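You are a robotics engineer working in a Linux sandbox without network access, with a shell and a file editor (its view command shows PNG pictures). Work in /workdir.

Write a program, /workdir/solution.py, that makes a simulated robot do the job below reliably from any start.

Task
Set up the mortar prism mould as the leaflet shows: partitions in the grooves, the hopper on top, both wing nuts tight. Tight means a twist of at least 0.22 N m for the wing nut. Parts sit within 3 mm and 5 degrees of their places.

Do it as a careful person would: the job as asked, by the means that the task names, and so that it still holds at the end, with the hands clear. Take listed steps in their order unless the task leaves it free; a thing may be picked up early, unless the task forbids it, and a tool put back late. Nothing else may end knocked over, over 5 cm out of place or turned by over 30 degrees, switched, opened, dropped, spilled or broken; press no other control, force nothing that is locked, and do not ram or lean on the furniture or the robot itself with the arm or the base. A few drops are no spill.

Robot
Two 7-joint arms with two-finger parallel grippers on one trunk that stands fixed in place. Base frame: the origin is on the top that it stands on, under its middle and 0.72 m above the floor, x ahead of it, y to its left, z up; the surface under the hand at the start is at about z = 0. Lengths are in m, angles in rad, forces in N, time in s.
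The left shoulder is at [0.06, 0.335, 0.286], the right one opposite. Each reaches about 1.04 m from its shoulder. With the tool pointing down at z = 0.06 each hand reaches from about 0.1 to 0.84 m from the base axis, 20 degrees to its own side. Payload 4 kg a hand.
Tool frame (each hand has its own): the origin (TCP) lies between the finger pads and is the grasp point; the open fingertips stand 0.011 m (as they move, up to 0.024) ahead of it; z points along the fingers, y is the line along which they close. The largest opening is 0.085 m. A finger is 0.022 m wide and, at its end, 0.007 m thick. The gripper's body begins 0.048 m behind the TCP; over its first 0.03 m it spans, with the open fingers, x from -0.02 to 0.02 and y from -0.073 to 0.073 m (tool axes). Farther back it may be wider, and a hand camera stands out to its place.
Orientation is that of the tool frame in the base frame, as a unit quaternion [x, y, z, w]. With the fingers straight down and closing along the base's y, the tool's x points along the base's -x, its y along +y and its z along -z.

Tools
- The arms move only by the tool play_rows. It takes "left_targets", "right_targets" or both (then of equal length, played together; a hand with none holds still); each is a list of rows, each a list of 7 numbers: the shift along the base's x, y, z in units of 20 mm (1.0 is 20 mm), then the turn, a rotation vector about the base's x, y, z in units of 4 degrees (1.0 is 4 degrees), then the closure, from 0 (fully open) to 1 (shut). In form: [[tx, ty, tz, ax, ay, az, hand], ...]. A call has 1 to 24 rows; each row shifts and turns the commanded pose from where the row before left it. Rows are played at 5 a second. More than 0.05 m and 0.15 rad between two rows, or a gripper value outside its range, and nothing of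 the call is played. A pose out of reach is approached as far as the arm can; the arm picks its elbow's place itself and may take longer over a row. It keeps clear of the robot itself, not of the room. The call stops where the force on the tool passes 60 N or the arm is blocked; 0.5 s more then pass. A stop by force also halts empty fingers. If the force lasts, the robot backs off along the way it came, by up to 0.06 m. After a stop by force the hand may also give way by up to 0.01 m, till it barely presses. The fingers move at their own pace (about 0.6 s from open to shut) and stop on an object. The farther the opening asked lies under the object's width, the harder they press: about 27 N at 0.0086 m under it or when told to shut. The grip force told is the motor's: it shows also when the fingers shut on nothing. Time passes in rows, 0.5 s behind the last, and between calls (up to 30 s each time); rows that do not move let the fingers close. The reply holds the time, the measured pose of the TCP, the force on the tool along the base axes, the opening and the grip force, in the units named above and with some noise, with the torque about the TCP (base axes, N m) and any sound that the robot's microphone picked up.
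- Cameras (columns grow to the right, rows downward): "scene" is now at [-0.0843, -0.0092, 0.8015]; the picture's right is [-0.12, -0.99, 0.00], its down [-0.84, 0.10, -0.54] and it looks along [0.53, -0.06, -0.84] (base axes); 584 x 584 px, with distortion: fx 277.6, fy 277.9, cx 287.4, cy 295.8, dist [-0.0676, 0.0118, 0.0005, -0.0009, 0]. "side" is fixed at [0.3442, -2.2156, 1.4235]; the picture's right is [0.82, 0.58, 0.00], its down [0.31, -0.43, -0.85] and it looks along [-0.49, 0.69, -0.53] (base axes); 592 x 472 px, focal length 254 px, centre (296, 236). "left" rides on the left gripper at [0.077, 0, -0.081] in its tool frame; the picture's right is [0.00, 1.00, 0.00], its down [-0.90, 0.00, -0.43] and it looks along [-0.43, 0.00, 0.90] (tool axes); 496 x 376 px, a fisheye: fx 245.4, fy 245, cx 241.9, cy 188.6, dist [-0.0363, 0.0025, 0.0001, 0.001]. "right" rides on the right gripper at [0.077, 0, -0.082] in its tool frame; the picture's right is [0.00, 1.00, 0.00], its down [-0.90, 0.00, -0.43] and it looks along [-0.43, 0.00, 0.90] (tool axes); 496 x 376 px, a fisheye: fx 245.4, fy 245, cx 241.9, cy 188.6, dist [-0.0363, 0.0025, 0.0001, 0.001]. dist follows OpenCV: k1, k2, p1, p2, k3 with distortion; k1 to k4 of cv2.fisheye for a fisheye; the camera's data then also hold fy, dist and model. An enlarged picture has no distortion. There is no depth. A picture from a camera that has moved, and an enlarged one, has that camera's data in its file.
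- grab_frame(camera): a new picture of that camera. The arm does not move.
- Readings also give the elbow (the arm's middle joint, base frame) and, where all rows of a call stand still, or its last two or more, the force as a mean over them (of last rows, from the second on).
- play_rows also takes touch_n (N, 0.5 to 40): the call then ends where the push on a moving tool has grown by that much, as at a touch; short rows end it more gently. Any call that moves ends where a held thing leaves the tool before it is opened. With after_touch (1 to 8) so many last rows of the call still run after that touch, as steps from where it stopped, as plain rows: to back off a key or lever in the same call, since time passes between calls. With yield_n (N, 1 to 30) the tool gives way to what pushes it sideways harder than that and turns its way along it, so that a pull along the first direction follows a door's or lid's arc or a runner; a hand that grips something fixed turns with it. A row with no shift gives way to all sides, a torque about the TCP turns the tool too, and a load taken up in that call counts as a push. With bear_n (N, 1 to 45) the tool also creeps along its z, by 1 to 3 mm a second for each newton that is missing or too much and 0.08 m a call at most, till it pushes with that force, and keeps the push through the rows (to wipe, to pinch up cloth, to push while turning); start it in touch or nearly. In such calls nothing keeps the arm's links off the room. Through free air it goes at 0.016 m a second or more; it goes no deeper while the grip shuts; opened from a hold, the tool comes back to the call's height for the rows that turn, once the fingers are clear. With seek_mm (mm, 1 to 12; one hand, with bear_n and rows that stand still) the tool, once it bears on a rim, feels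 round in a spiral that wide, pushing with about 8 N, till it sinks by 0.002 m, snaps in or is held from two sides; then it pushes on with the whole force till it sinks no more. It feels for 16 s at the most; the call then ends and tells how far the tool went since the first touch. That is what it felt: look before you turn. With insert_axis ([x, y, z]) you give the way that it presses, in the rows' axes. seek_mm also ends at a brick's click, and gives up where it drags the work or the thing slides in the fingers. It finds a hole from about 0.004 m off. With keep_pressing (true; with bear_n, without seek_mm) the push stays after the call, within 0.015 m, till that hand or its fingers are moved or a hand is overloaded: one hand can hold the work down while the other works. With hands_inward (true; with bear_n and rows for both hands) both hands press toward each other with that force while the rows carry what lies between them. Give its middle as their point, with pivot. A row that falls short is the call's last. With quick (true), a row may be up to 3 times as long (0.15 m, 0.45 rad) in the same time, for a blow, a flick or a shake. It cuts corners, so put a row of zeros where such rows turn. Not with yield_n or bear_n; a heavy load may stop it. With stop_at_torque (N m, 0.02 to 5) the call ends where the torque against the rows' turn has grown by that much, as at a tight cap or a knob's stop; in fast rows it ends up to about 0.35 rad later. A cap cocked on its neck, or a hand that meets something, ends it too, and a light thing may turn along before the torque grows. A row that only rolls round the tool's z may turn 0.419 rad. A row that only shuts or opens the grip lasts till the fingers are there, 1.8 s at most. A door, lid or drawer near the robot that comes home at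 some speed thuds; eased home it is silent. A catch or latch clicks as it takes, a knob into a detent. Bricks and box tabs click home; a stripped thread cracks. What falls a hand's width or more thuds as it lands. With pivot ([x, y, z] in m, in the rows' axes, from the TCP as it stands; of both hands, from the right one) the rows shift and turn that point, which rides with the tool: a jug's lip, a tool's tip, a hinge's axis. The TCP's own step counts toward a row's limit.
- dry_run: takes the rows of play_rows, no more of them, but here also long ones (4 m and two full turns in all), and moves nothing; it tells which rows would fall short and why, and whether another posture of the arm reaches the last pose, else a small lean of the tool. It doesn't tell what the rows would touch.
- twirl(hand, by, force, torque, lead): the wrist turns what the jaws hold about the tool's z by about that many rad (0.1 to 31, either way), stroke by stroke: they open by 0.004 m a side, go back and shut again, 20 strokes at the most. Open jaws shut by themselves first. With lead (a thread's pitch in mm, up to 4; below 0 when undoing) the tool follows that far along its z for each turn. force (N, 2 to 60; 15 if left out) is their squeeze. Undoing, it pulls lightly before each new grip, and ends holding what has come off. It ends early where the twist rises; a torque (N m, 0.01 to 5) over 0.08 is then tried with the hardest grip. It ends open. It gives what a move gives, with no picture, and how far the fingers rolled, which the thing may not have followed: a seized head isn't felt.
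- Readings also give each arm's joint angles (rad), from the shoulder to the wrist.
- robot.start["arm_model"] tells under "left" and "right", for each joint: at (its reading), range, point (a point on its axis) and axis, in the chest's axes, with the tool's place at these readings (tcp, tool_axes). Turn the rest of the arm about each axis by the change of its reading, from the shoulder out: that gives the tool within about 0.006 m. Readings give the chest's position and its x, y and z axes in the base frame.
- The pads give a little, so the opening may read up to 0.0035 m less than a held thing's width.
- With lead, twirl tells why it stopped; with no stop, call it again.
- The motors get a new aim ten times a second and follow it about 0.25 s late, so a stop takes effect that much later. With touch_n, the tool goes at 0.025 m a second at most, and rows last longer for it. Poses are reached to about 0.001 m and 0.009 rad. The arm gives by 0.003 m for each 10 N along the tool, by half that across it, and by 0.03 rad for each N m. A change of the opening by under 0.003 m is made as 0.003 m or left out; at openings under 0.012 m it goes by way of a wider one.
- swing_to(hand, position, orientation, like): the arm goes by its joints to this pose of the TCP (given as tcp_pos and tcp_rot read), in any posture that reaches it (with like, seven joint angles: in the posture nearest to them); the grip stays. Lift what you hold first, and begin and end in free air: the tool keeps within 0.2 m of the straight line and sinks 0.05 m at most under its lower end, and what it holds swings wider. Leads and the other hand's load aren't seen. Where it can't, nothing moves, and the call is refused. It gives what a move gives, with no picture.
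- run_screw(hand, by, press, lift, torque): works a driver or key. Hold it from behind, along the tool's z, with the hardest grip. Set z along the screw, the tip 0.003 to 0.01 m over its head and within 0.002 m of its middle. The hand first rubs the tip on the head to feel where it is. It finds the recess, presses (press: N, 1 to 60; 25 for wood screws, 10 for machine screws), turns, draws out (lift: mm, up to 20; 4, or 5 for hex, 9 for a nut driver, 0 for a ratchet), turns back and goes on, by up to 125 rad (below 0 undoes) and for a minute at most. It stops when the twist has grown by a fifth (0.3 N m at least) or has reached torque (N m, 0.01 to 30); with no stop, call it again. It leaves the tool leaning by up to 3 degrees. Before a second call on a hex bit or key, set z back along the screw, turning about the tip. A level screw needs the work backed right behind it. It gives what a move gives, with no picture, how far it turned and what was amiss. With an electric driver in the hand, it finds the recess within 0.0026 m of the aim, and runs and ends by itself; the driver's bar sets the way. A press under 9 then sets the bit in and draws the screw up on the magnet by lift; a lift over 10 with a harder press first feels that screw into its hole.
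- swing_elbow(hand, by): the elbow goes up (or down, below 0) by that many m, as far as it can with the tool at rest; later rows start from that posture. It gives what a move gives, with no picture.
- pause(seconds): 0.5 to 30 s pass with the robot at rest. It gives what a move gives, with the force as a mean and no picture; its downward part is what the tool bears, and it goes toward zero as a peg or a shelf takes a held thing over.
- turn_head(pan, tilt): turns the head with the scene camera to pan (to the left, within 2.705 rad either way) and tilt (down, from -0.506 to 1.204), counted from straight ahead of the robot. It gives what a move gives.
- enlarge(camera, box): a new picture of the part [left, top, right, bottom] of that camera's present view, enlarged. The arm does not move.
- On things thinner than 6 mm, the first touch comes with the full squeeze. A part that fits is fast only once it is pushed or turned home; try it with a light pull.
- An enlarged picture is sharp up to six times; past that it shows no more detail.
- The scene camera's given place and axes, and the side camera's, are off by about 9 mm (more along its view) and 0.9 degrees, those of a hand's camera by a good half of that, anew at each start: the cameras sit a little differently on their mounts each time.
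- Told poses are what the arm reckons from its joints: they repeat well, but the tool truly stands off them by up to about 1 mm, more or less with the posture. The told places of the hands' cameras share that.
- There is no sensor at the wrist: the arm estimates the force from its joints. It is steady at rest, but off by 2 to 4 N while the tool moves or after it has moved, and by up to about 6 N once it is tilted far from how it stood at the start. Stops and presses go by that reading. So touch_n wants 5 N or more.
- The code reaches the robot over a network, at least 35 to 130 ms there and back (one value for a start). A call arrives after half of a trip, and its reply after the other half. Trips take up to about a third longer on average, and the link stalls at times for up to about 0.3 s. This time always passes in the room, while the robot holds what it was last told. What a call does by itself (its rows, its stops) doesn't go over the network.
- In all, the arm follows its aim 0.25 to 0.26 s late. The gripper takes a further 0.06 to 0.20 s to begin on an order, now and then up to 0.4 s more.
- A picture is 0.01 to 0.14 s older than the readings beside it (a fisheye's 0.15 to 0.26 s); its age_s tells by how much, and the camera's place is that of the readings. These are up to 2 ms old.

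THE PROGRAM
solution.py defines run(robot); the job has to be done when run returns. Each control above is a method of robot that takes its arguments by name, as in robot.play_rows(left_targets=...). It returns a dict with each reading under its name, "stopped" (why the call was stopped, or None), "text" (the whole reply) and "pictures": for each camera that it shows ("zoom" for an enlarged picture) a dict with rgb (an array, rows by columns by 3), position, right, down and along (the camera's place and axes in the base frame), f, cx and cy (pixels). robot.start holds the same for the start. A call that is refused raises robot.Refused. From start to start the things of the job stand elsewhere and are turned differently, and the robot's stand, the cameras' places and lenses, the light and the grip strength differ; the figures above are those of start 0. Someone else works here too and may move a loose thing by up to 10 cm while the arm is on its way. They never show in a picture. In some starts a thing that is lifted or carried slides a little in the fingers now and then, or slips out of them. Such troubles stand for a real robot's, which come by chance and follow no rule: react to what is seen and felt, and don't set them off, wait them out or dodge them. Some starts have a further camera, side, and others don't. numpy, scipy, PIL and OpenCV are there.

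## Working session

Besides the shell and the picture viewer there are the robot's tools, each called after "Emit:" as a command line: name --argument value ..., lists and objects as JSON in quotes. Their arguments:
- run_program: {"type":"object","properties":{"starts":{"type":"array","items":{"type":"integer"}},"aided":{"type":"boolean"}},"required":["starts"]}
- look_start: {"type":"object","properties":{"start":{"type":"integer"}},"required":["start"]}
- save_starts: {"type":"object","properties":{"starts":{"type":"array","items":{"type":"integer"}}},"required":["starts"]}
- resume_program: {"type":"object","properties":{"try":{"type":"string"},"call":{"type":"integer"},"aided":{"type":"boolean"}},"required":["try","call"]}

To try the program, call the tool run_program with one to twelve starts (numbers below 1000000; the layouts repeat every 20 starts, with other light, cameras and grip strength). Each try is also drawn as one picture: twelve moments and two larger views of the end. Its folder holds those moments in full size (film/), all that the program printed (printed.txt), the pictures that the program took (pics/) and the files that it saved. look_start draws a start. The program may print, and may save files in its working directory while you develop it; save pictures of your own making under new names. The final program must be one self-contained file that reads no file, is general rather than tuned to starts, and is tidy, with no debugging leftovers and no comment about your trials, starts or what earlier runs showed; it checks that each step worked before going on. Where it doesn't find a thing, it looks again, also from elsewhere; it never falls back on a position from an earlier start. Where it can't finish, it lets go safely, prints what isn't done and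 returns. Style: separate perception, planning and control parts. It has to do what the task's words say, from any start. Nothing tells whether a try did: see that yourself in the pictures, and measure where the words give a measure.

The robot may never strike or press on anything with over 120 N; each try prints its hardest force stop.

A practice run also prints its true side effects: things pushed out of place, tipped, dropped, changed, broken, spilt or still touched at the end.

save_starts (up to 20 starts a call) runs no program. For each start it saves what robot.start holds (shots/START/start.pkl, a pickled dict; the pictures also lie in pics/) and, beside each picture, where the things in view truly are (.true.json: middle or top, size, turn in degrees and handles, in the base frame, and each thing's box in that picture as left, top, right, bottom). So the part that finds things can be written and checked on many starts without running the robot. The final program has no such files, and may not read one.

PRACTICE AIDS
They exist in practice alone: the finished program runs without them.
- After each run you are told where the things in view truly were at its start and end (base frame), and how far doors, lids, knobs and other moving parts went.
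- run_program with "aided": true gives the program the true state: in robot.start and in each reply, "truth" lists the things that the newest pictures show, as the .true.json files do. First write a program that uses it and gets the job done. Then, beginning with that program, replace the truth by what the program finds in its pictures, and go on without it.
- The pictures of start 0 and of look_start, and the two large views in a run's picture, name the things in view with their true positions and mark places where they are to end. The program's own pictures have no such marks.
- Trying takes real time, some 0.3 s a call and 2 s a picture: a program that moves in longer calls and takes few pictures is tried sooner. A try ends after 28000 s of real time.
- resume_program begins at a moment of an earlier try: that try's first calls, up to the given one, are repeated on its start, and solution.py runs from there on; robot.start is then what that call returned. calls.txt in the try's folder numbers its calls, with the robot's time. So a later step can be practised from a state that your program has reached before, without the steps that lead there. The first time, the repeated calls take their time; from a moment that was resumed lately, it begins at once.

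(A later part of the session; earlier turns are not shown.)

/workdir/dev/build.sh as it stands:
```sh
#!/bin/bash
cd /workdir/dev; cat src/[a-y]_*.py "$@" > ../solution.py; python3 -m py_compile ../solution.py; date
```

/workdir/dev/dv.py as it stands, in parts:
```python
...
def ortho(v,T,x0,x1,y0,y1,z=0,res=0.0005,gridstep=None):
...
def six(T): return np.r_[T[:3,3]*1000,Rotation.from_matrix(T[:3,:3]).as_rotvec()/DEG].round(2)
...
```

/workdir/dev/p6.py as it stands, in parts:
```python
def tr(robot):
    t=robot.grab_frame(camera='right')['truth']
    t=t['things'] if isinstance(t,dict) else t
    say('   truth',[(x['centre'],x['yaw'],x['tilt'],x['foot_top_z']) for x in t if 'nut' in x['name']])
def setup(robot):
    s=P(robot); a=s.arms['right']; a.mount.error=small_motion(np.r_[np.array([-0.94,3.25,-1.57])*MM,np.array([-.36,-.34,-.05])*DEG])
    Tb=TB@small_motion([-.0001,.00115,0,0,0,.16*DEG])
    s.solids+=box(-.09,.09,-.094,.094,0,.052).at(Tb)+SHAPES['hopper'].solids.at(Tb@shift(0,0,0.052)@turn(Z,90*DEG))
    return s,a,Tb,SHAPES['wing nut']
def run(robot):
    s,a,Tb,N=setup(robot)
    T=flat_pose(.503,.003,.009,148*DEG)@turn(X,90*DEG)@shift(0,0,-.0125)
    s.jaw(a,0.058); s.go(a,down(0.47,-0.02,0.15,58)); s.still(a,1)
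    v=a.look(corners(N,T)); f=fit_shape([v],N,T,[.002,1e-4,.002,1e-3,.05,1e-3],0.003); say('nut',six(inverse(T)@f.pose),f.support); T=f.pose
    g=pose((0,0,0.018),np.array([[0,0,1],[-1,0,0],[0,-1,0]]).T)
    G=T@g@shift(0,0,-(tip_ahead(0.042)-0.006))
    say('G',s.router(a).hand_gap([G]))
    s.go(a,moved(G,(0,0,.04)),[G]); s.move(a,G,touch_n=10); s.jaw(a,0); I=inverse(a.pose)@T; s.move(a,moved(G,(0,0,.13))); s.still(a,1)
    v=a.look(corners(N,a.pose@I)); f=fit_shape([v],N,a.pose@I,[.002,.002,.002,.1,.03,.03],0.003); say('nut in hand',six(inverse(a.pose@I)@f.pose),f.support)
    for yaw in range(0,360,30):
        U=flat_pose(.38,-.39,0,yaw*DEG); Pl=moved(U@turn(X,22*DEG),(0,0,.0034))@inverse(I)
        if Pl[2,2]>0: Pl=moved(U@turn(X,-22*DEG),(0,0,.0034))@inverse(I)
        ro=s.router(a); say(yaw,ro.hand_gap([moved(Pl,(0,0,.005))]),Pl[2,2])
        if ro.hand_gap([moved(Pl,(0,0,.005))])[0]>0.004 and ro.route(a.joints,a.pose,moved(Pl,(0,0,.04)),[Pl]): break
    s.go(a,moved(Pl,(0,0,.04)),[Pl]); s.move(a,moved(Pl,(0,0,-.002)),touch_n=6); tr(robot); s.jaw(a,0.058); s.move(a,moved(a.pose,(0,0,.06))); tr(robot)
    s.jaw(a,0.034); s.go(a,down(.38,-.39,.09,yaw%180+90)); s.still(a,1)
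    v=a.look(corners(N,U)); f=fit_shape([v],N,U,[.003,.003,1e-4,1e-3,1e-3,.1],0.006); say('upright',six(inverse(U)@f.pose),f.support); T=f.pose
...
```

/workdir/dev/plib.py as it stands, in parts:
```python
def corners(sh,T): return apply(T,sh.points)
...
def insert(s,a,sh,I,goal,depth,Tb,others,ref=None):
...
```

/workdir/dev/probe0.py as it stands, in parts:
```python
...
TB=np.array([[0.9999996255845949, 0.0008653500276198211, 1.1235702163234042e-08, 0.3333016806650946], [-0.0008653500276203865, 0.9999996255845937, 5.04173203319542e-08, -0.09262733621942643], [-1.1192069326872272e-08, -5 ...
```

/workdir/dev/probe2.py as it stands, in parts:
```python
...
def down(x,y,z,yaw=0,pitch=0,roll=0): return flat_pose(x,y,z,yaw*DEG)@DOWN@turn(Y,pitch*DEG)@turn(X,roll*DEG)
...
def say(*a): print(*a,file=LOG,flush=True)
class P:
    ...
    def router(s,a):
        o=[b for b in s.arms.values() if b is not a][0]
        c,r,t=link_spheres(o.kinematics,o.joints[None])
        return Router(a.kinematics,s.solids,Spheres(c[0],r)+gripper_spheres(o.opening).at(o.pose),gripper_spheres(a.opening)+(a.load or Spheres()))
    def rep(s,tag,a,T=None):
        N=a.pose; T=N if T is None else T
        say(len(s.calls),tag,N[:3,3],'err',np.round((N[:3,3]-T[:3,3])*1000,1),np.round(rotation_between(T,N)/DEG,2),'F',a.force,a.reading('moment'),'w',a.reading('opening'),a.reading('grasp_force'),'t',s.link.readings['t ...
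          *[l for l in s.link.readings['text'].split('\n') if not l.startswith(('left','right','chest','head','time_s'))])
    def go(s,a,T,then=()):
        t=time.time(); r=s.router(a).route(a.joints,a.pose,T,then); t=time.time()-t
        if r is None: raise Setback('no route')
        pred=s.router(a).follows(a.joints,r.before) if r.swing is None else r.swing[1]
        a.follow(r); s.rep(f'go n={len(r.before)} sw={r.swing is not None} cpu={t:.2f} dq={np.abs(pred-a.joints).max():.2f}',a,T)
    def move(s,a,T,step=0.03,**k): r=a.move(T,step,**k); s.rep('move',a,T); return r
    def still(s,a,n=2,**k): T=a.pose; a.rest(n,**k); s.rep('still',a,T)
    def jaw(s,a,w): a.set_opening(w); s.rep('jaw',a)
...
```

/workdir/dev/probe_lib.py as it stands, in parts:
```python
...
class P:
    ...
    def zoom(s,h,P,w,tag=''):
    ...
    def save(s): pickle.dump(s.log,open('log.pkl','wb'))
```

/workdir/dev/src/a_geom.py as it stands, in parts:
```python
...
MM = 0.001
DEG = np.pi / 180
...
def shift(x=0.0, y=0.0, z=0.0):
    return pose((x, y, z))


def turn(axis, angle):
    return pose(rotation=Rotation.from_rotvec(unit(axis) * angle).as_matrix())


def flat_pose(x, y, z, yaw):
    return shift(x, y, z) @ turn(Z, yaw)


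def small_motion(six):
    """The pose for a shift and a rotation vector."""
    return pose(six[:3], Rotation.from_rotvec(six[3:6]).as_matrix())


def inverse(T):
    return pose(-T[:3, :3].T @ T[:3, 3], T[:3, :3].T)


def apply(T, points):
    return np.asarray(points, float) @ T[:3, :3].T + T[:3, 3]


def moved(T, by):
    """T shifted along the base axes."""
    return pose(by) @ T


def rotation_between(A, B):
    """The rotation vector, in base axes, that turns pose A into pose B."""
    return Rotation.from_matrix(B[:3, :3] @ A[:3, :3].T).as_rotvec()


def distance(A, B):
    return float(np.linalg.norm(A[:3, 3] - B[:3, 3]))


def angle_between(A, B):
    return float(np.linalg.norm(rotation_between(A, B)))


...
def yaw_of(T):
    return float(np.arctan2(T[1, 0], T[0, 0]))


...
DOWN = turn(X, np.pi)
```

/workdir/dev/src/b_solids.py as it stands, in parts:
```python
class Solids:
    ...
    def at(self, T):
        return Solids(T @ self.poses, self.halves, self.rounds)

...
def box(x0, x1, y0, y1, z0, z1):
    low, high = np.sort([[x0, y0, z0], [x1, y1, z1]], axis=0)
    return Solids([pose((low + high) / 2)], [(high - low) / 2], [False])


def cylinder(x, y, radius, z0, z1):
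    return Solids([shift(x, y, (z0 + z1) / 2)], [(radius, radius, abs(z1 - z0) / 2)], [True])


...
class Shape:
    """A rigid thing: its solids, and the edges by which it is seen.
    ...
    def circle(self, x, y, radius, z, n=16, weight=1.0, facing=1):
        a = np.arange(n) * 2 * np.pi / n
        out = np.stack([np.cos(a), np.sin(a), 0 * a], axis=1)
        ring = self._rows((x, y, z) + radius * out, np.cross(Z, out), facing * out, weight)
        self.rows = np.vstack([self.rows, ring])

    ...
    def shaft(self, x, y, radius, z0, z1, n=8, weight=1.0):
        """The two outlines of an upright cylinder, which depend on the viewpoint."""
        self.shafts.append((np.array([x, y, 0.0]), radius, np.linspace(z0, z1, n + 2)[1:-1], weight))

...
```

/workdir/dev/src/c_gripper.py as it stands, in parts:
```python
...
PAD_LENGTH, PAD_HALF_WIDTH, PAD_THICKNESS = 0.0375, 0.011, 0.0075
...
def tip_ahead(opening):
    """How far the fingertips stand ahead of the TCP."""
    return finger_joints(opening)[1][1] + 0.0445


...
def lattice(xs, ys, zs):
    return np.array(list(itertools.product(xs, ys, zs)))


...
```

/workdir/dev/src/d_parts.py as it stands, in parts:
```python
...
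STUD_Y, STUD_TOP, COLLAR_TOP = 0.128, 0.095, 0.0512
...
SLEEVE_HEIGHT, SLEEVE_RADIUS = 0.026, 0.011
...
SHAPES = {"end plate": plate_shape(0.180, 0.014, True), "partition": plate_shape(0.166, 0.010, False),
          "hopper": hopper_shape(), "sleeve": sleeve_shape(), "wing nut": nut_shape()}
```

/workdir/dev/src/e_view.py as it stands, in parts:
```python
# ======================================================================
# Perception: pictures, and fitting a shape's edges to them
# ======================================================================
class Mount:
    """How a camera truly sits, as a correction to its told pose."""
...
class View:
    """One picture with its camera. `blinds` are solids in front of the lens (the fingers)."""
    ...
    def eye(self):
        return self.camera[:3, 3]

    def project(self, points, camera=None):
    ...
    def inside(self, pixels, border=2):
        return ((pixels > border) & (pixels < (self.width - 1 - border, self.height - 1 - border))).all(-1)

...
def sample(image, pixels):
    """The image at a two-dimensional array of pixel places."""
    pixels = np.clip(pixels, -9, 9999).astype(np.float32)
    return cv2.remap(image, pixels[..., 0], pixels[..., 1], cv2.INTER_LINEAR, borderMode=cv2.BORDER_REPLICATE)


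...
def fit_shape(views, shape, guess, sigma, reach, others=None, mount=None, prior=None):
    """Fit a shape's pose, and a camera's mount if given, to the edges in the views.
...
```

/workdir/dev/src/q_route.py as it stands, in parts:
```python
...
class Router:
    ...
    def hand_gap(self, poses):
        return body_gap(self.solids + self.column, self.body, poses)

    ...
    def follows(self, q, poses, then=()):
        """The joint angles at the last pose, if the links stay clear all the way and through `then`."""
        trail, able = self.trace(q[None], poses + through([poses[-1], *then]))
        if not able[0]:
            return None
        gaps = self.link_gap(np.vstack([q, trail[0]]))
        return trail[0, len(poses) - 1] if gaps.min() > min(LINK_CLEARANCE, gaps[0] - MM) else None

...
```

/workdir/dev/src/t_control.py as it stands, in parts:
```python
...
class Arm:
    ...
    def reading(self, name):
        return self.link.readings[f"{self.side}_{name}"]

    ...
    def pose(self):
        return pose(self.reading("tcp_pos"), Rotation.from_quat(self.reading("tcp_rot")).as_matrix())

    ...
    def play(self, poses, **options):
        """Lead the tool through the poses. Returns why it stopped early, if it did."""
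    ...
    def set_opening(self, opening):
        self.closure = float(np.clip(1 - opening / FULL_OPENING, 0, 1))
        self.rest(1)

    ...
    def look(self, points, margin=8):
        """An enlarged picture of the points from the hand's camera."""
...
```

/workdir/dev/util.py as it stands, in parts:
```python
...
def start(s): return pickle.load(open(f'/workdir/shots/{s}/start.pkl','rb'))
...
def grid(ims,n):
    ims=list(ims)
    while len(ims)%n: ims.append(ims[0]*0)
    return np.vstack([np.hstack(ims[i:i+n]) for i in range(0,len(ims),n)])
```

```bash
cd /workdir; cut -c1-200 runs/025_start8/log.txt; ls runs/025_start8/pics | grep -c zoom
```

```text
1 jaw [ 0.4983 -0.2166  0.2815] err [0. 0. 0.] [0. 0. 0.] F [ 0.2  0.3 -0.2] [-0.01, 0.07, -0.01] w 0.0584 0.1 t 1.0
2 go n=17 sw=False cpu=0.03 dq=0.01 [ 0.4692 -0.0187  0.1201] err [-0.8  1.3  0.1] [-0.16  0.04 -0.36] F [-0.3 -0.7 -1.7] [0.04, -0.07, -0.04] w 0.0584 0.0 t 5.2
== case 18 6 0 [0.503, 0.003, 0.009] 148.0 90 [0.0, 0.018]
7 still [0.5057 0.0079 0.0246] err [0. 0. 0.] [0. 0. 0.] F [ 1.2 -1.7 -1.2] [0.13, 0.22, 0.02] w 0.042 29.0 t 11.2
shut 11.2 w 0.042 29.0 [-5.6  0.3 15.6] 148.0 90 [0.0, 0.018]
lifted 12.4 w 0.042 29.2 [-5.3  0.6 15.8] 147.0 90 [0.02, 0.039]
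waited 17.4 w 0.042 28.2 [-5.9  0.3 16. ] 147.0 90 [0.02, 0.039]
shaken 19.5 w 0.042 28.9 [-5.7  0.5 15.7] 148.0 90 [0.021, 0.039]
shaken 21.5 w 0.042 28.9 [-7.3 -0.1 15.8] 148.0 88 [0.02, 0.04]
shaken 23.6 w 0.042 29.0 [-8.2  0.5 15.8] 148.0 88 [0.019, 0.038]
== case 15 7.5 0 [0.499, 0.002, 0.009] 148.0 90 [-0.007, 0.024]
23 still [0.5016 0.0049 0.028 ] err [ 0.  -0.1  0. ] [0. 0. 0.] F [ 0.4 -1.2  3.6] [0.2, 0.07, -0.01] w 0.0168 28.9 t 31.8
shut 31.8 w 0.0168 28.9 [-4.2  0.7  8. ] 122.0 80 [-0.005, 0.044]
lifted 33.1 w 0.0168 28.8 [-4.3  0.1  8.8] 123.0 80 [0.008, 0.057]
waited 38.0 w 0.0168 28.5 [-4.4  0.1  8.5] 123.0 80 [0.008, 0.057]
shaken 40.1 w 0.0168 28.4 [-3.9  0.5  7.7] 124.0 81 [0.011, 0.06]
shaken 42.3 w 0.0168 28.6 [-4.1  0.   7.8] 123.0 81 [0.011, 0.06]
shaken 44.3 w 0.0168 29.0 [-4.4 -0.2  8.4] 123.0 80 [0.011, 0.06]
== case 15 7.5 0.039 [0.464, -0.032, 0.008] 136.0 120 [-0.006, 0.022]
39 still [ 0.4672 -0.0305  0.0229] err [0. 0. 0.] [ 0.04 -0.11  0.  ] F [-1.4 -4.7  4.3] [0.42, -0.04, 0.07] w 0.0393 0.3 t 52.9
shut 52.9 w 0.0393 0.3 [ 21.  -16.5   8.8] 88.0 63 [-0.011, 0.038]
lifted 54.1 w 0.0387 0.2 [ 14.1 -15.2  32.2] 77.0 90 [-0.007, 0.024]
waited 59.0 w 0.0387 0.0 [ 13.8 -15.4  32.4] 77.0 90 [-0.007, 0.024]
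shaken 61.2 w 0.0387 0.1 [ 14.5 -16.2  35.3] 77.0 90 [-0.007, 0.024]
shaken 63.1 w 0.0387 0.0 [ 14.6 -15.9  34.5] 77.0 90 [-0.007, 0.024]
shaken 65.3 w 0.0387 0.1 [ 13.6 -16.   34.9] 77.0 90 [-0.007, 0.024]
== case 18 6 0 [0.465, -0.014, 0.009] 78.0 90 [-0.007, 0.024]
55 still [ 0.4706 -0.0155  0.0253] err [0.1 0.  0. ] [0. 0. 0.] F [ 1.2 -1.3 -1.4] [0.12, 0.13, 0.03] w 0.004 25.2 t 75.7
shut 75.7 w 0.004 25.2 [22.1  0.9 12.3] -13.0 2 [0.0, 0.026]
lifted 76.8 w 0.004 25.2 [23.1  0.9 12.6] -12.0 2 [0.02, 0.046]
waited 81.7 w 0.004 24.8 [22.7  0.8 12.8] -12.0 2 [0.02, 0.047]
shaken 83.8 w 0.004 24.7 [22.3  0.8 12. ] -12.0 2 [0.019, 0.046]
shaken 86.0 w 0.004 24.4 [22.8  0.5 12.7] -12.0 2 [0.02, 0.046]
shaken 88.1 w 0.004 24.3 [22.4  0.1 12.1] -12.0 2 [0.02, 0.046]
== case 12 7.5 0 [0.491, -0.02, 0.013] -13.0 0 [0.0, 0.025]
70 still [ 0.491  -0.0193  0.0246] err [0.  0.1 0. ] [0. 0. 0.] F [ 1.7 -2.  -0.5] [0.29, 0.21, 0.05] w 0.0416 28.8 t 98.3
shut 98.3 w 0.0416 28.8 [ 0.7 -0.2 11.6] -13.0 1 [0.0, 0.026]
lifted 99.4 w 0.0416 28.8 [ 1.2  0.1 11.9] -13.0 1 [0.019, 0.045]
waited 104.4 w 0.0416 28.9 [ 1.1  0.2 11.6] -13.0 1 [0.019, 0.045]
shaken 106.5 w 0.0416 28.8 [ 0.5 -0.1 11.6] -13.0 2 [0.019, 0.045]
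shaken 108.7 w 0.0416 29.1 [ 0.7 -0.2 11.6] -13.0 1 [0.019, 0.045]
shaken 110.8 w 0.0416 28.8 [ 1.4  0.1 11.9] -13.0 1 [0.019, 0.045]
30
```

```bash
cd /workdir; python3 -c "
import cv2,glob,numpy as np
fs=sorted(glob.glob('runs/025_start8/pics/*zoom.png'))
ims=[cv2.resize(cv2.imread(fs[i]),(400,400)) for i in (0,1,2,3,9,12)]
cv2.imwrite('pics/a.png',np.vstack([np.hstack(ims[:3]),np.hstack(ims[3:])]))"
```

```text
(no output)
```

View /workdir/pics/a.png

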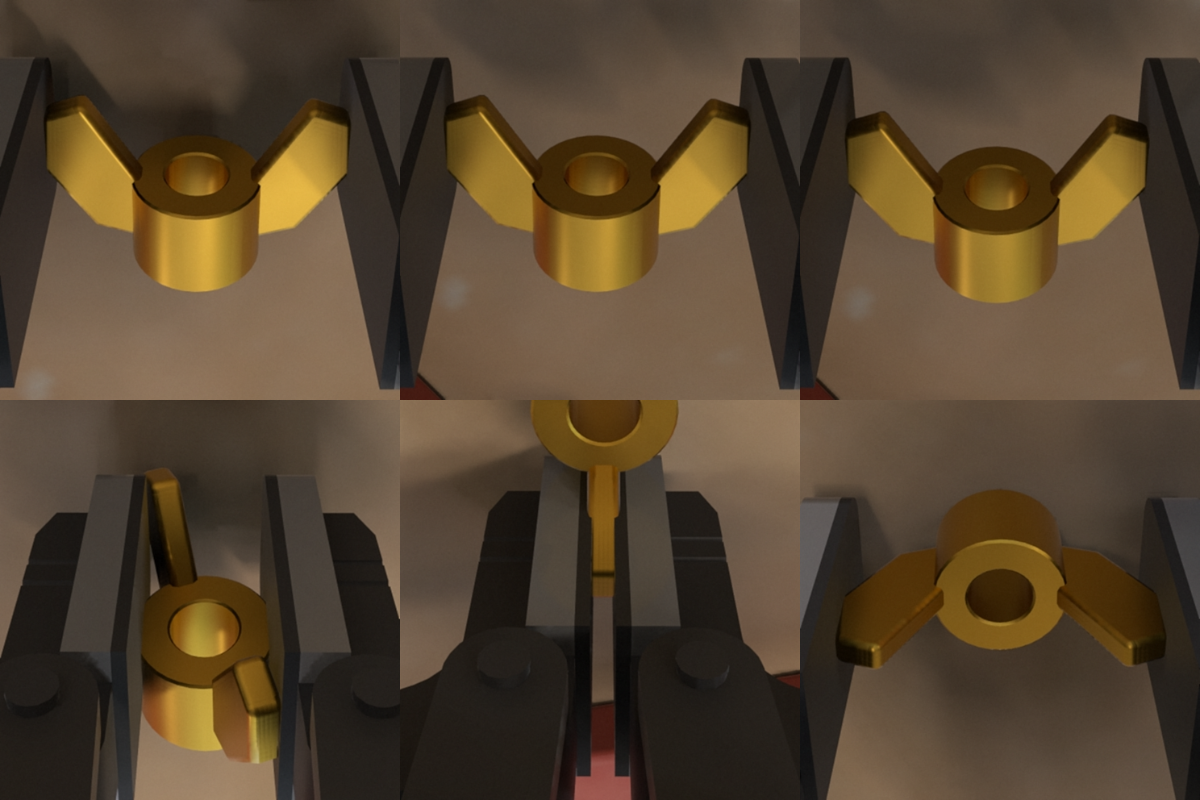

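```bash
cd /workdir/dev; cat > p7.py <<'EOF'
def tr(robot):
    t=robot.grab_frame(camera='right')['truth']
    say('   truth',[(x['centre'],x['yaw'],x['tilt'],x['foot_top_z']) for x in t if 'nut' in x['name'] and distance(pose(x['centre']),shift(.46,-.234,0))>.03])
def setup(robot):
    s=P(robot); a=s.arms['right']; a.mount.error=small_motion(np.r_[np.array([-0.94,3.25,-1.57])*MM,np.array([-.36,-.34,-.05])*DEG])
    Tb=TB@small_motion([-.0001,.00115,0,0,0,.16*DEG])
    s.solids+=box(-.09,.09,-.094,.094,0,.052).at(Tb)+SHAPES['hopper'].solids.at(Tb@shift(0,0,0.052)@turn(Z,90*DEG))
    return s,a,Tb,SHAPES['wing nut']
def lying(x,y,yaw): return flat_pose(x,y,.009,yaw*DEG)@turn(X,90*DEG)@shift(0,0,-.0125)
def run(robot):
    s,a,Tb,N=setup(robot)
    T=lying(.503,.003,148)
    s.jaw(a,0.036); s.go(a,down(0.47,-0.02,0.12,148)); s.still(a,1)
    v=a.look(corners(N,T)); f=fit_shape([v],N,T,[.002,1e-4,.002,1e-3,.05,.15],0.003); say('nut',six(inverse(T)@f.pose),f.support); T=f.pose
    # axial: tool z = -y_nut, tool y = z_nut
    for sg in (1,-1):
        G=T@pose((0,0,0.0105),np.array([[sg,0,0],[0,0,sg],[0,-1,0]]).T)@shift(0,0,-(tip_ahead(0.017)-0.006))
        if angle_between(G,a.pose)<1.6: break
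    say('det',np.linalg.det(G[:3,:3]))
    s.go(a,moved(G,(0,0,.04)),[G]); s.move(a,G,touch_n=10); s.jaw(a,0); I=inverse(a.pose)@T; s.move(a,moved(G,(0,0,.11))); s.still(a,1)
    v=a.look(corners(N,a.pose@I)); f=fit_shape([v],N,a.pose@I,[.002,.001,.002,.03,.03,.1],0.003); say('nut in hand',six(inverse(a.pose@I)@f.pose),f.support)
    T=lying(.38,-.39,150); Pl=T@inverse(I)
    s.go(a,moved(Pl,(0,0,.04)),[Pl]); s.move(a,moved(Pl,(0,0,-.001)),touch_n=6); tr(robot); s.jaw(a,0.036); s.move(a,moved(a.pose,(0,0,.05))); tr(robot)
    al,th=25*DEG,68*DEG
    # camera on the wing side: tool x = z_nut
    R=pose((0,0,0),np.array([[0,0,1],[-1,0,0],[0,-1,0]]).T)
    def span(T): return T@shift(0,-0.0075,0.018)@R@turn(Y,-al)@shift(-PAD_HALF_WIDTH,0,-tip_ahead(0.042))
    G=span(T); say('tool z',G[:3,2],'nut z',T[:3,2]); s.jaw(a,0.056)
    s.go(a,G@shift(0,0,-.06)); s.still(a,1)
    v=a.look(corners(N,T)); f=fit_shape([v],N,T,[.002,1e-4,.002,1e-3,.05,.15],0.003); say('nut',six(inverse(T)@f.pose),f.support); T=f.pose
    G=span(T); say('gap',s.router(a).hand_gap([G])); s.move(a,G@shift(0,0,-.008)); s.move(a,G); s.jaw(a,0); I=inverse(a.pose)@T; a.look(corners(N,T))
    rim=T@shift(0,-.009,0); path=[moved(rim@turn(X,-th*k/8)@shift(0,.009,0),(0,0,.0015))@inverse(I) for k in range(1,9)]
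    say('gap',s.router(a).hand_gap(path),s.router(a).follows(a.joints,path))
    a.play(path); s.rep('tipped',a,path[-1]); tr(robot); s.jaw(a,0.056); tr(robot); s.move(a,moved(a.pose,(0,0,.05)))
    U=rim@turn(X,-np.pi/2)@shift(0,.009,0); U=flat_pose(*U[:2,3],0,yaw_of(U))
    s.jaw(a,0.034); s.go(a,U@shift(0,0,.09)@DOWN); s.still(a,1)
    v=a.look(corners(N,U)); f=fit_shape([v],N,U,[.003,.003,1e-4,1e-3,1e-3,.1],0.006); say('upright',six(inverse(U)@f.pose),f.support); T=f.pose
    G=T@shift(0,0,0.003+tip_ahead(0.018))@DOWN
    s.go(a,moved(G,(0,0,.03)),[G]); s.move(a,G,touch_n=10); s.jaw(a,0); I=inverse(a.pose)@T; s.move(a,moved(G,(0,0,.13)))
    H=down(*apply(Tb,(0,-STUD_Y,0))[:2],STUD_TOP+0.012+I[2,3],110)
    s.go(a,H); s.still(a,2); tr(robot)
    v=a.look(np.vstack([corners(N,a.pose@I),corners(N,moved(a.pose@I,(0,0,-.05)))]))
    f=fit_shape([v],N,a.pose@I,[.002,.0005,.001,.01,.01,.02],0.003); say('nut in hand',six(inverse(a.pose)@f.pose),f.support,f.sigma*1000)
    I=inverse(a.pose)@f.pose
    S=Shape(cylinder(0,0,.004,0,STUD_TOP-MM)+cylinder(0,0,SLEEVE_RADIUS,.058,.084)); S.circle(0,0,.0031,STUD_TOP,12); S.shaft(0,0,.004,.084,STUD_TOP,8)
    Ts=Tb@shift(0,-STUD_Y,0); b=fit_shape([v],S,Ts,[.001,.001,.0003,1e-4,1e-4,1e-4],0.002,N.solids.at(f.pose)); say('stud',six(inverse(Ts)@b.pose),b.support,b.sigma*1000)
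    G=moved(a.pose,apply(b.pose,(0,0,STUD_TOP))-f.pose[:3,3]); say('G',G[:3,3],a.joints)
    s.move(a,moved(G,(0,0,.007))); s.move(a,moved(G,(0,0,.003))); s.move(a,moved(G,(0,0,-.007)),0.003,touch_n=6); tr(robot)
    T0=a.pose
    for k in range(18):
        if k: a.set_opening(0)
        w=a.opening; m0=a.reading('moment')[2]
        if w<.01: return
        T=a.pose; r=a.play([T@turn(Z,np.pi*(i+1)/10) for i in range(10)],bear_n=4,stop_at_torque=0.25); s.rep(f'turn {k} w={w} m0={m0} rot={rotation_between(T,a.pose)[2]/DEG:.0f}',a); tr(robot)
        if r: break
        a.set_opening(0.054); T=a.pose; T[:2,3]=T0[:2,3]; a.play([T@turn(Z,-np.pi*(i+1)/8) for i in range(8)])
    s.still(a,3); say(a.joints)
    for k in range(14):
        T=a.pose; a.play([T@turn(Z,.1)]); s.still(a,3); tr(robot)
EOF
./build.sh probe0.py probe2.py plib.py p7.py; python3 - <<'EOF'
import sys; sys.path.insert(0,'/workdir/dev')
from dv import *
T=flat_pose(.38,-.39,.009,0)@turn(X,90*DEG)@shift(0,0,-.0125)
R=pose((0,0,0),np.array([[0,0,1],[-1,0,0],[0,-1,0]]).T); al=25*DEG
print(np.linalg.det(R[:3,:3]),np.linalg.det(np.array([[1,0,0],[0,0,1],[0,-1,0]])))
G=T@shift(0,-0.0075,0.018)@R@turn(Y,-al)@shift(-PAD_HALF_WIDTH,0,-tip_ahead(0.042)); print(G,T[:3,2])
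print(apply(G,[[.011,0,tip_ahead(.042)],[-.011,0,tip_ahead(.042)]]))
print(T@shift(0,-.009,0)@turn(X,-np.pi/2)@shift(0,.009,0))
EOF
```

```text
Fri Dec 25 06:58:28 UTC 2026
1.0 1.0
[[ 0.     -1.      0.      0.38  ]
 [-0.9063  0.      0.4226 -0.395 ]
 [-0.4226  0.     -0.9063  0.0265]
 [ 0.      0.      0.      1.    ]] [ 0. -1.  0.]
[[ 0.38   -0.3955  0.0015]
 [ 0.38   -0.3756  0.0108]]
[[ 1.      0.      0.      0.38  ]
 [ 0.      1.      0.     -0.3685]
 [ 0.      0.      1.     -0.    ]
 [ 0.      0.      0.      1.    ]]
```

Emit:
resume_program --try "020_start8" --call 173 --aided true

```text
start 8: the program ran to its end; ended at 352 s after 47 calls; force stops 0; side effects: none; picture: runs/026_start8/film.png
truly, at the start (base frame, m): partition plate middle [0.381, 0.374, 0.02], turned 152.0 degrees; partition plate middle [0.337, 0.293, 0.025], turned 1.0 degrees; partition plate middle [0.338, 0.23, 0.025], turned 0.0 degrees; partition plate middle [0.338, 0.186, 0.025], turned 0.0 degrees; grooved end plate middle [0.338, 0.142, 0.025], turned -90.0 degrees; grooved end plate middle [0.338, 0.098, 0.025], turned -90.0 degrees; filling hopper middle [0.38, -0.373, 0.014], turned 5.0 degrees; clamp sleeve middle [0.448, -0.081, 0.013], turned -98.0 degrees; clamp sleeve middle [0.49, 0.18, 0.013], turned -31.0 degrees; wing nut middle [0.503, 0.003, 0.009], turned 148.0 degrees; wing nut middle [0.46, -0.234, 0.009], turned -20.0 degrees; leaflet middle [0.647, -0.042, 0.133], turned -90.0 degrees; steel roller middle [0.451, -0.555, 0.021], turned -90.0 degrees
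truly, at the end (base frame, m): partition plate middle [0.381, 0.374, 0.02], turned 152.0 degrees; partition plate middle [0.358, -0.091, 0.032], turned -90.0 degrees; partition plate middle [0.308, -0.093, 0.032], turned -90.0 degrees; partition plate middle [0.257, -0.093, 0.032], turned -90.0 degrees; grooved end plate middle [0.333, -0.004, 0.032], turned 90.0 degrees; grooved end plate middle [0.333, -0.18, 0.032], turned -90.0 degrees; filling hopper middle [0.333, -0.091, 0.066], turned -90.0 degrees; clamp sleeve middle [0.333, -0.219, 0.071], turned -99.0 degrees; clamp sleeve middle [0.49, 0.18, 0.013], turned -31.0 degrees; wing nut middle [0.355, -0.422, 0.013], turned -140.0 degrees; wing nut middle [0.46, -0.234, 0.009], turned -20.0 degrees; steel roller middle [0.295, -0.555, 0.021], turned -90.0 degrees; leaflet middle [0.647, -0.042, 0.133], turned -90.0 degrees; steel roller middle [0.451, -0.555, 0.021], turned -90.0 degrees; steel roller middle [0.295, -0.617, 0.021], turned -90.0 degrees; steel roller middle [0.451, -0.617, 0.021], turned -90.0 degrees
```

```bash
cd /workdir; cut -c1-280 runs/026_start8/log.txt
```

```text
1 jaw [ 0.3412 -0.2189  0.0851] err [0. 0. 0.] [0. 0. 0.] F [ 2.4 -1.8 -0.3] [0.15, 0.4, -0.1] w 0.0368 0.2 t 301.4
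2 go n=10 sw=False cpu=0.04 dq=0.01 [ 0.4708 -0.0199  0.1198] err [ 0.8  0.1 -0.2] [-0.33  0.09  0.06] F [ 1.7  0.6 -1.5] [-0.16, 0.33, 0.13] w 0.0368 0.0 t 304.3
3 still [ 0.4707 -0.0203  0.1199] err [-0.1 -0.4  0.1] [0. 0. 0.] F [ 1.7  0.6 -1.4] [-0.16, 0.34, 0.13] w 0.0368 0.1 t 305.1
nut [ 0.39 -0.01  0.3  -0.    0.4   3.27] 0.8565616543591918
det 1.0
5 go n=2 sw=False cpu=0.01 dq=0.01 [0.5019 0.0014 0.0683] err [-0.7  0.2  0.9] [ 0.26 -0.    0.13] F [ 1.4 -1.  -1.2] [0.08, 0.26, 0.01] w 0.0368 0.0 t 307.1
6 move [0.5023 0.0007 0.0268] err [-0.3 -0.5 -0.6] [ 0.26 -0.    0.13] F [ 1.7  0.2 -1.8] [-0.02, 0.22, 0.08] w 0.0368 0.1 t 309.4
7 jaw [0.5026 0.0007 0.0273] err [0. 0. 0.] [0. 0. 0.] F [ 1.3 -0.8 -0.2] [0.17, 0.39, 0.07] w 0.0175 28.5 t 310.6
8 move [0.5029 0.0014 0.1355] err [ 0.3  0.2 -1.9] [-0.11 -0.02  0.14] F [ 0.5 -2.5 -1.2] [0.44, 0.12, -0.01] w 0.0133 28.5 t 312.8
9 still [0.5029 0.0013 0.1357] err [ 0.  -0.1  0.2] [0. 0. 0.] F [ 0.6 -2.5 -1.2] [0.44, 0.14, 0.0] w 0.0133 29.1 t 313.6
nut in hand [ 0.27 -0.28  2.54 -1.22  0.19 -4.21] 0.6629716914934936
11 go n=11 sw=False cpu=0.02 dq=0.01 [ 0.3781 -0.3923  0.0675] err [-0.9 -0.   0.1] [ 0.14  0.13 -0.3 ] F [ 0.5 -2.  -1.8] [0.34, 0.15, -0.03] w 0.0133 28.3 t 316.7
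12 move [ 0.3793 -0.3925  0.0356] err [ 0.3 -0.2  9.2] [ 0.03 -0.31  0.21] F [ 0.6 -1.7  0.5] [0.19, 0.05, 0.11] w 0.0133 28.5 t 319.0 stopped in row 2 (right hand): the force on the tool changed by as much as was asked; the commanded pose now lies on the row's line, as far along
   truth [([0.383, -0.388, 0.009], 150.0, 93, [-0.002, 0.02])]
13 jaw [ 0.3793 -0.3925  0.0355] err [0. 0. 0.] [0. 0. 0.] F [ 0.7 -1.8 -0.2] [0.2, 0.05, 0.11] w 0.0364 0.0 t 320.2
14 move [ 0.3798 -0.3923  0.0858] err [0.5 0.2 0.3] [-0.03 -0.11 -0.  ] F [ 0.4  0.4 -0.5] [-0.14, 0.07, -0.13] w 0.0364 0.1 t 321.2
   truth [([0.386, -0.39, 0.009], 150.0, 90, [-0.007, 0.024])]
tool z [-0.2113 -0.366  -0.9063] nut z [0.5   0.866 0.   ]
15 jaw [ 0.3798 -0.3923  0.0854] err [0. 0. 0.] [0. 0. 0.] F [ 0.5  0.2 -0.5] [-0.08, 0.12, -0.12] w 0.0564 0.0 t 322.4
16 go n=13 sw=False cpu=0.02 dq=0.01 [ 0.3949 -0.3635  0.0821] err [-0.3  0.2  1.2] [ 0.01 -0.12 -0.44] F [ 0.8 -1.7 -1.3] [-0.03, 0.02, -0.06] w 0.0564 0.0 t 325.7
17 still [ 0.395  -0.3636  0.082 ] err [ 0.1 -0.1 -0.1] [0.11 0.09 0.13] F [ 0.9 -1.7 -1.3] [-0.03, 0.03, -0.07] w 0.0564 0.1 t 326.5
nut [-2.33 -0.02  3.43  0.    0.09  5.47] 0.337444747503788
gap [0.0004]
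19 move [ 0.3901 -0.382   0.0333] err [ 0.2  0.1 -0.3] [-0.02  0.05  0.08] F [ 1.9 -0.9 -0.9] [-0.03, 0.23, -0.1] w 0.0564 0.0 t 327.7
20 move [ 0.3876 -0.3852  0.0261] err [-0.1 -0.5 -0.3] [ 0.04 -0.04  0.08] F [ 1.1 -1.  -1.3] [0.03, 0.24, -0.08] w 0.0564 0.0 t 328.5
21 jaw [ 0.3883 -0.3845  0.0274] err [0. 0. 0.] [0. 0. 0.] F [ 2.9 -0.4  1.2] [-0.2, 0.32, -0.15] w 0.0416 29.2 t 330.3
gap [0.0041 0.0067 0.0089 0.0078 0.0066 0.0051 0.0036 0.0019] [-1.4969  1.1167 -0.8823  2.1406  0.2022  0.4802  1.6625]
23 tipped [ 0.3786 -0.4008  0.0334] err [ 8.7 15.6  5. ] [-28.84  16.78   3.35] F [ 0.8 -0.8  0.5] [0.18, 0.24, 0.05] w 0.0168 28.3 t 331.8 stopped in row 5 (right hand): the held thing left the tool; the commanded pose is now the measured one
   truth [([0.376, -0.401, 0.015], -140.0, 42, [-0.009, 0.039])]
24 jaw [ 0.3782 -0.4008  0.0333] err [0. 0. 0.] [0. 0. 0.] F [-0.3 -0.2 -1.8] [0.16, 0.06, 0.03] w 0.056 0.0 t 333.2
   truth [([0.369, -0.409, 0.013], -140.0, 0, [0.0, 0.025])]
25 move [ 0.3786 -0.4014  0.0837] err [ 0.4 -0.6  0.4] [ 0.06 -0.1  -0.01] F [ 0.8 -0.9 -2.4] [0.21, 0.15, 0.03] w 0.056 0.0 t 334.4
26 jaw [ 0.3785 -0.4014  0.0834] err [0. 0. 0.] [0. 0. 0.] F [ 0.6 -0.3 -2.1] [0.15, 0.11, 0.08] w 0.0341 0.1 t 335.6
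27 go n=13 sw=False cpu=0.02 dq=0.01 [ 0.3722 -0.406   0.0897] err [-0.   0.4 -0.3] [-0.19  0.17  0.26] F [ 0.3 -1.1 -1.6] [0.21, 0.03, -0.06] w 0.0341 0.1 t 338.9
28 still [ 0.3723 -0.4062  0.0898] err [ 0.1 -0.2  0.1] [-0.03 -0.11 -0.25] F [ 0.3 -1.2 -1.6] [0.22, 0.03, -0.06] w 0.0341 0.0 t 339.8
upright [ 0.98  3.82 -0.01 -0.   -0.   -2.69] 0.49236662379571183
30 go n=1 sw=False cpu=0.00 dq=0.02 [ 0.3688 -0.4091  0.0578] err [-0.7  0.1  0.4] [0.36 0.01 0.19] F [ 1.2 -1.5 -1.2] [0.26, 0.14, 0.06] w 0.0341 0.0 t 340.9
31 move [ 0.3688 -0.409   0.0466] err [-0.7  0.2 19.2] [0.25 0.04 0.19] F [ 0.4 -0.9  0.8] [0.12, 0.1, 0.09] w 0.0341 0.6 t 342.4 stopped in row 2 (right hand): the force on the tool changed by as much as was asked; the commanded pose now lies on the row's line, as far along as t
32 jaw [ 0.3691 -0.4091  0.0462] err [0. 0. 0.] [0. 0. 0.] F [ 1.9 -0.2 -0.7] [0.03, 0.32, 0.04] w 0.0 20.8 t 344.1
33 move [ 0.3698 -0.409   0.1585] err [0.3 0.2 1.1] [ 0.19 -0.18  0.08] F [ 0.5 -0.4 -1.3] [0.03, 0.04, 0.06] w 0.0 20.7 t 345.5
34 go n=6 sw=False cpu=0.01 dq=0.12 [ 0.3334 -0.22    0.1521] err [-0.  -0.5 -1.1] [0.07 0.09 0.2 ] F [ 1.7 -1.7 -1.4] [0.19, 0.22, 0.07] w 0.0 21.0 t 347.4
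35 still [ 0.3325 -0.2198  0.1522] err [-0.9  0.2  0.1] [ 0.07  0.09 -0.  ] F [ 1.4 -0.9 -1.2] [0.13, 0.17, 0.16] w 0.0 20.9 t 348.4
   truth [([0.355, -0.422, 0.013], -140.0, 0, [0.0, 0.025])]
nut in hand [   0.51    0.48   46.3  -179.9    -0.55    0.3 ] 0.4260625002354572 [ 0.5778  0.2687  0.9492  8.9882  8.9425 14.079 ]
stud [-0.37 -0.12  0.    0.   -0.   -0.  ] 1.0 [0.5499 0.9638 0.3    0.1    0.1    0.1   ]
G [ 0.333  -0.2204  0.1413] [-0.253  0.297 -0.763  2.192  0.295  0.754  1.218]
37 move [ 0.3334 -0.2197  0.1478] err [ 0.4  0.7 -0.5] [0. 0. 0.] F [ 2.  -0.8 -0.7] [0.03, 0.24, 0.16] w 0.0 20.9 t 349.6
38 move [ 0.3333 -0.2214  0.1441] err [ 0.3 -1.  -0.2] [ 0.   -0.    0.16] F [ 1.7 -1.1 -0.6] [0.07, 0.26, 0.03] w 0.0 20.9 t 350.4
39 move [ 0.3323 -0.2196  0.1354] err [-0.7  0.8  1.1] [0. 0. 0.] F [ 0.2 -0.7 -0.2] [0.05, 0.13, 0.09] w 0.0 21.1 t 351.8
   truth [([0.355, -0.422, 0.013], -140.0, 0, [0.0, 0.025])]
```

```bash
cd /workdir/dev; python3 - <<'EOF'
from dv import *
ims=[]
for s in (1,4,7,9,12,14,16,19):
    st=start(s); v=View(st['pictures']['scene'],Mount())
    im=ortho(v,turn(Z,-90*DEG),-0.75,0.75,-0.05,0.85,0,0.0024)
    cv2.putText(im,str(s),(5,20),0,0.7,(0,255,255),2); ims.append(im)
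save('a.png',grid(ims,2)); print(ims[0].shape)
EOF
```

```text
(376, 625, 3)
```

View /workdir/pics/a.png

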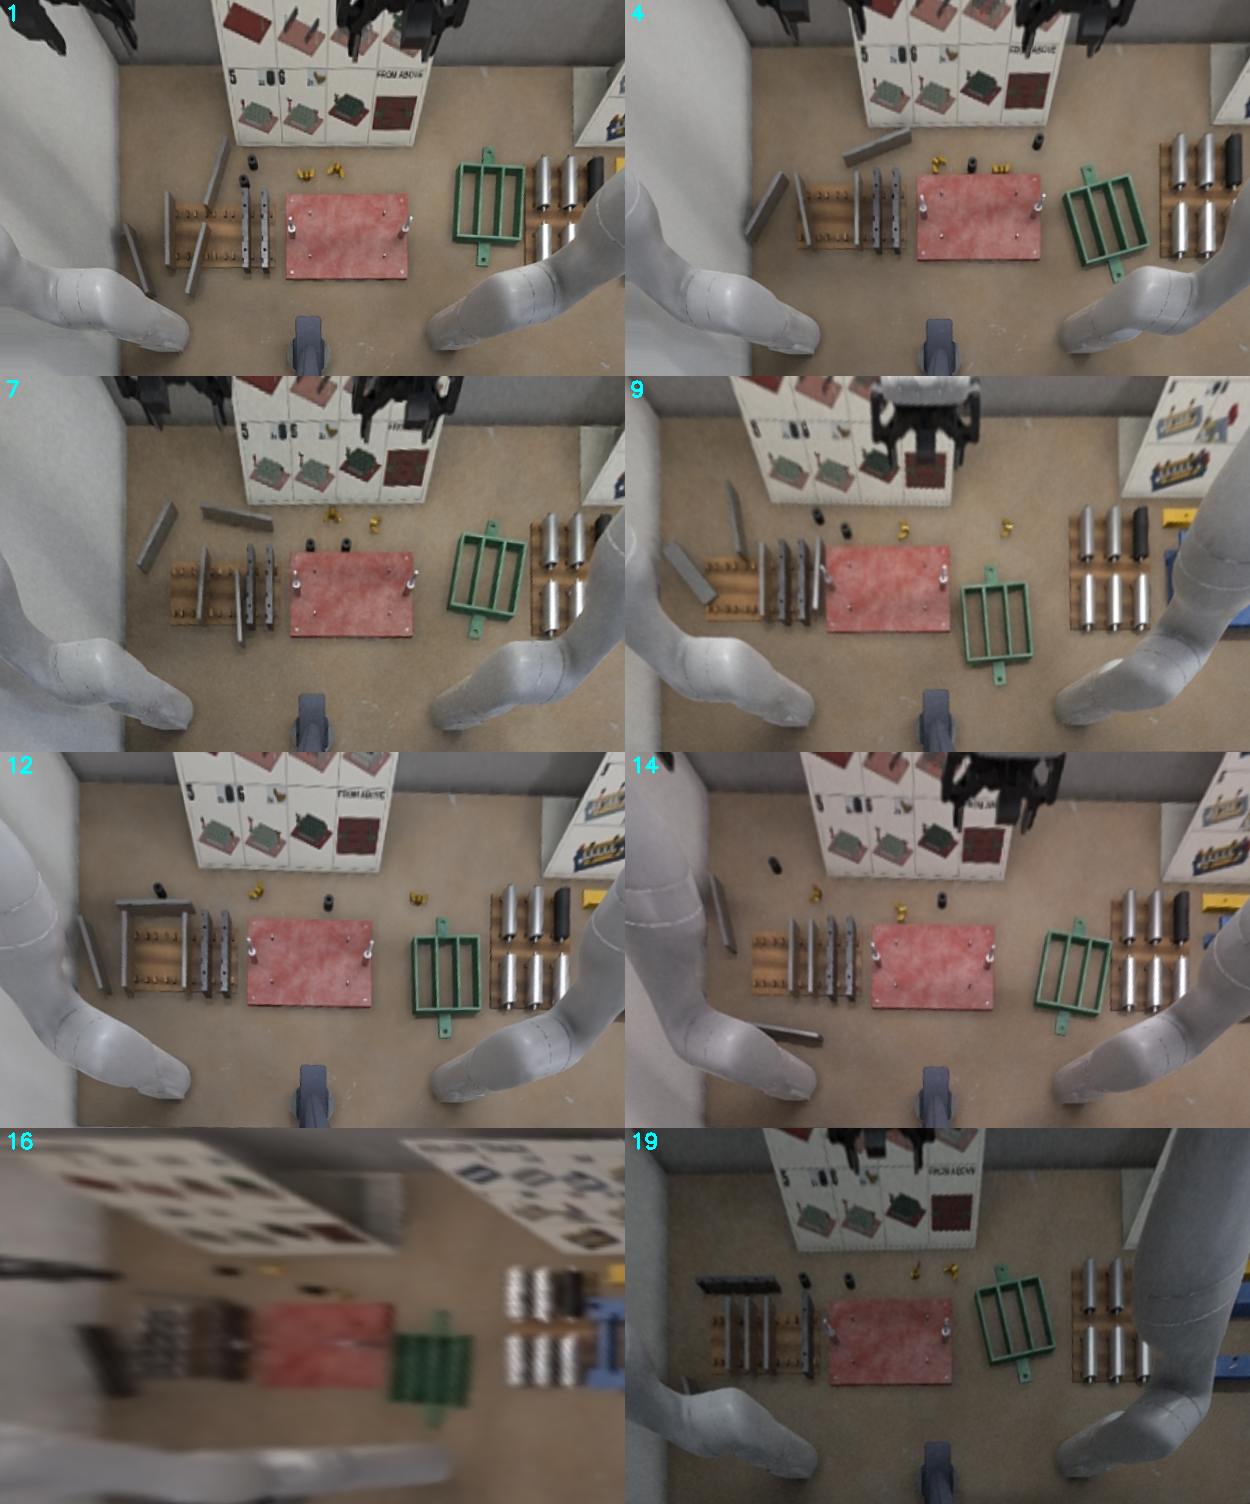

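```bash
cd /workdir/dev; python3 - <<'EOF'
from dv import *
def feat(rgb):
    t=np.log(rgb.astype(np.float32)+12)
    return np.stack([t[...,0]-t[...,1],t[...,1]-t[...,2],t[...,1]],-1)
rows=[]
for s in list(range(20))+[20,31,40]:
    st=start(s); out=[]
    for c in ('scene','left','right'):
        v=View(st['pictures'][c],Mount()); im=ortho(v,np.eye(4),0.12,0.55,-0.45,0.45,0,0.004)
        P=lattice(np.arange(.12,.55,.01),np.arange(-.45,.45,.01),[0]); ok=v.inside(v.project(P)); f=feat(sample(v.smooth,v.project(P[ok])[None])[0])
        f=f[(f[:,2]>3.6)&(f[:,0]+f[:,1]>.1)]; out.append(np.median(f,0).round(2))
    print(s,*out,list(st['pictures']), st['left_tcp_pos'],st['right_tcp_pos'],st['left_elbow'][1])
ims=[]
for s in (1,16,19,14):
    st=start(s)
    for c in ('left','right'):
        v=View(st['pictures'][c],Mount())
        im=ortho(v,turn(Z,-90*DEG),-0.75,0.75,-0.05,0.85,0,0.0024); ims.append(im)
save('a.png',grid(ims,2))
EOF
```

```text
0 [0.16 0.2  4.64] [0.12 0.18 4.75] [0.07 0.16 4.76] ['scene', 'right', 'left', 'side'] [0.395, 0.2348, 0.3309] [0.4438, -0.1218, 0.3366] 0.3361
1 [0.12 0.15 4.78] [0.11 0.14 4.84] [0.12 0.15 5.03] ['scene', 'right', 'left', 'side'] [0.371, 0.2719, 0.3683] [0.3591, -0.1104, 0.3719] 0.3359
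2 [0.14 0.12 4.69] [0.12 0.1  4.75] [0.12 0.1  4.68] ['scene', 'right', 'left', 'side'] [0.4175, 0.192, 0.2837] [0.4254, -0.174, 0.3239] 0.362
3 [0.15 0.16 4.79] [0.09 0.13 4.78] [0.1  0.14 4.85] ['scene', 'right', 'left', 'side'] [0.4108, 0.2062, 0.3548] [0.439, -0.1375, 0.3198] 0.3339
4 [0.12 0.14 4.74] [0.14 0.16 4.79] [0.14 0.16 4.7 ] ['scene', 'right', 'left'] [0.4332, 0.1544, 0.3302] [0.4238, -0.1784, 0.3113] 0.3199
5 [0.15 0.14 4.47] [0.11 0.12 4.77] [0.1  0.11 4.84] ['scene', 'right', 'left', 'side'] [0.3652, 0.09, 0.3526] [0.4622, -0.2871, 0.2982] 0.3051
6 [0.13 0.16 4.62] [0.13 0.17 4.75] [0.08 0.16 4.78] ['scene', 'right', 'left', 'side'] [0.4138, 0.2011, 0.3586] [0.4258, -0.1742, 0.3482] 0.3491
7 [0.11 0.15 4.73] [0.09 0.16 4.8 ] [0.17 0.18 4.85] ['scene', 'right', 'left'] [0.4244, 0.1775, 0.3107] [0.44, -0.1335, 0.2773] 0.3558
8 [0.17 0.2  4.66] [0.19 0.18 4.86] [0.18 0.2  4.75] ['scene', 'right', 'left', 'side'] [0.3397, 0.1618, 0.3586] [0.4984, -0.2165, 0.2817] 0.3321
9 [0.12 0.15 4.82] [0.12 0.18 4.78] [0.1  0.15 4.91] ['scene', 'right', 'left', 'side'] [0.4417, 0.5241, 0.3785] [0.3758, 0.0178, 0.2887] 0.3348
10 [0.12 0.12 4.65] [0.15 0.13 4.86] [0.17 0.14 4.86] ['scene', 'right', 'left'] [0.4204, 0.1863, 0.3279] [0.4814, -0.2526, 0.2896] 0.3471
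11 [0.15 0.17 4.8 ] [0.19 0.2  4.92] [0.11 0.14 4.91] ['scene', 'right', 'left', 'side'] [0.3449, 0.5244, 0.3877] [0.376, 0.0088, 0.3361] 0.3439
12 [0.11 0.11 4.78] [0.14 0.1  4.9 ] [0.12 0.11 4.76] ['scene', 'right', 'left'] [0.5014, 0.3772, 0.3434] [0.4518, -0.0803, 0.35] 0.2591
13 [0.14 0.14 4.71] [0.15 0.17 4.72] [0.14 0.13 4.81] ['scene', 'right', 'left'] [0.4338, 0.152, 0.2821] [0.4801, -0.2554, 0.3092] 0.343
14 [0.15 0.11 4.76] [0.1  0.12 4.93] [0.12 0.14 4.9 ] ['scene', 'right', 'left'] [0.5071, 0.4717, 0.2783] [0.3685, -0.0739, 0.3318] 0.2569
15 [0.14 0.19 4.81] [0.15 0.17 4.96] [0.14 0.15 4.92] ['scene', 'right', 'left'] [0.4097, 0.2086, 0.2831] [0.4219, -0.1842, 0.3362] 0.3521
16 [0.16 0.16 4.47] [0.14 0.16 4.8 ] [0.18 0.18 4.69] ['scene', 'right', 'left', 'side'] [0.4255, 0.1749, 0.3689] [0.4305, -0.1629, 0.3232] 0.353
17 [0.14 0.14 4.4 ] [0.1  0.15 4.63] [0.15 0.18 4.66] ['scene', 'right', 'left', 'side'] [0.439, 0.3205, 0.3116] [0.443, -0.1233, 0.3275] 0.0799
18 [0.15 0.18 4.73] [0.21 0.21 4.98] [0.18 0.19 4.79] ['scene', 'right', 'left'] [0.3837, 0.5401, 0.3472] [0.4525, 0.0821, 0.3114] 0.347
19 [0.08 0.12 4.38] [0.11 0.12 4.75] [0.12 0.13 4.66] ['scene', 'right', 'left', 'side'] [0.3498, 0.5205, 0.3463] [0.4532, 0.0799, 0.2905] 0.343
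20 [0.15 0.16 4.71] [0.14 0.16 4.79] [0.12 0.15 4.81] ['scene', 'right', 'left'] [0.4066, 0.2152, 0.2818] [0.4288, -0.1662, 0.3405] 0.3511
31 [0.13 0.17 4.75] [0.09 0.14 4.96] [0.11 0.16 4.97] ['scene', 'right', 'left', 'side'] [0.3679, 0.5079, 0.3287] [0.3749, 0.03, 0.2964] 0.338
40 [0.12 0.11 4.62] [0.14 0.13 4.84] [0.13 0.12 4.86] ['scene', 'right', 'left', 'side'] [0.4307, 0.1618, 0.3617] [0.3435, -0.1527, 0.3869] 0.36
```

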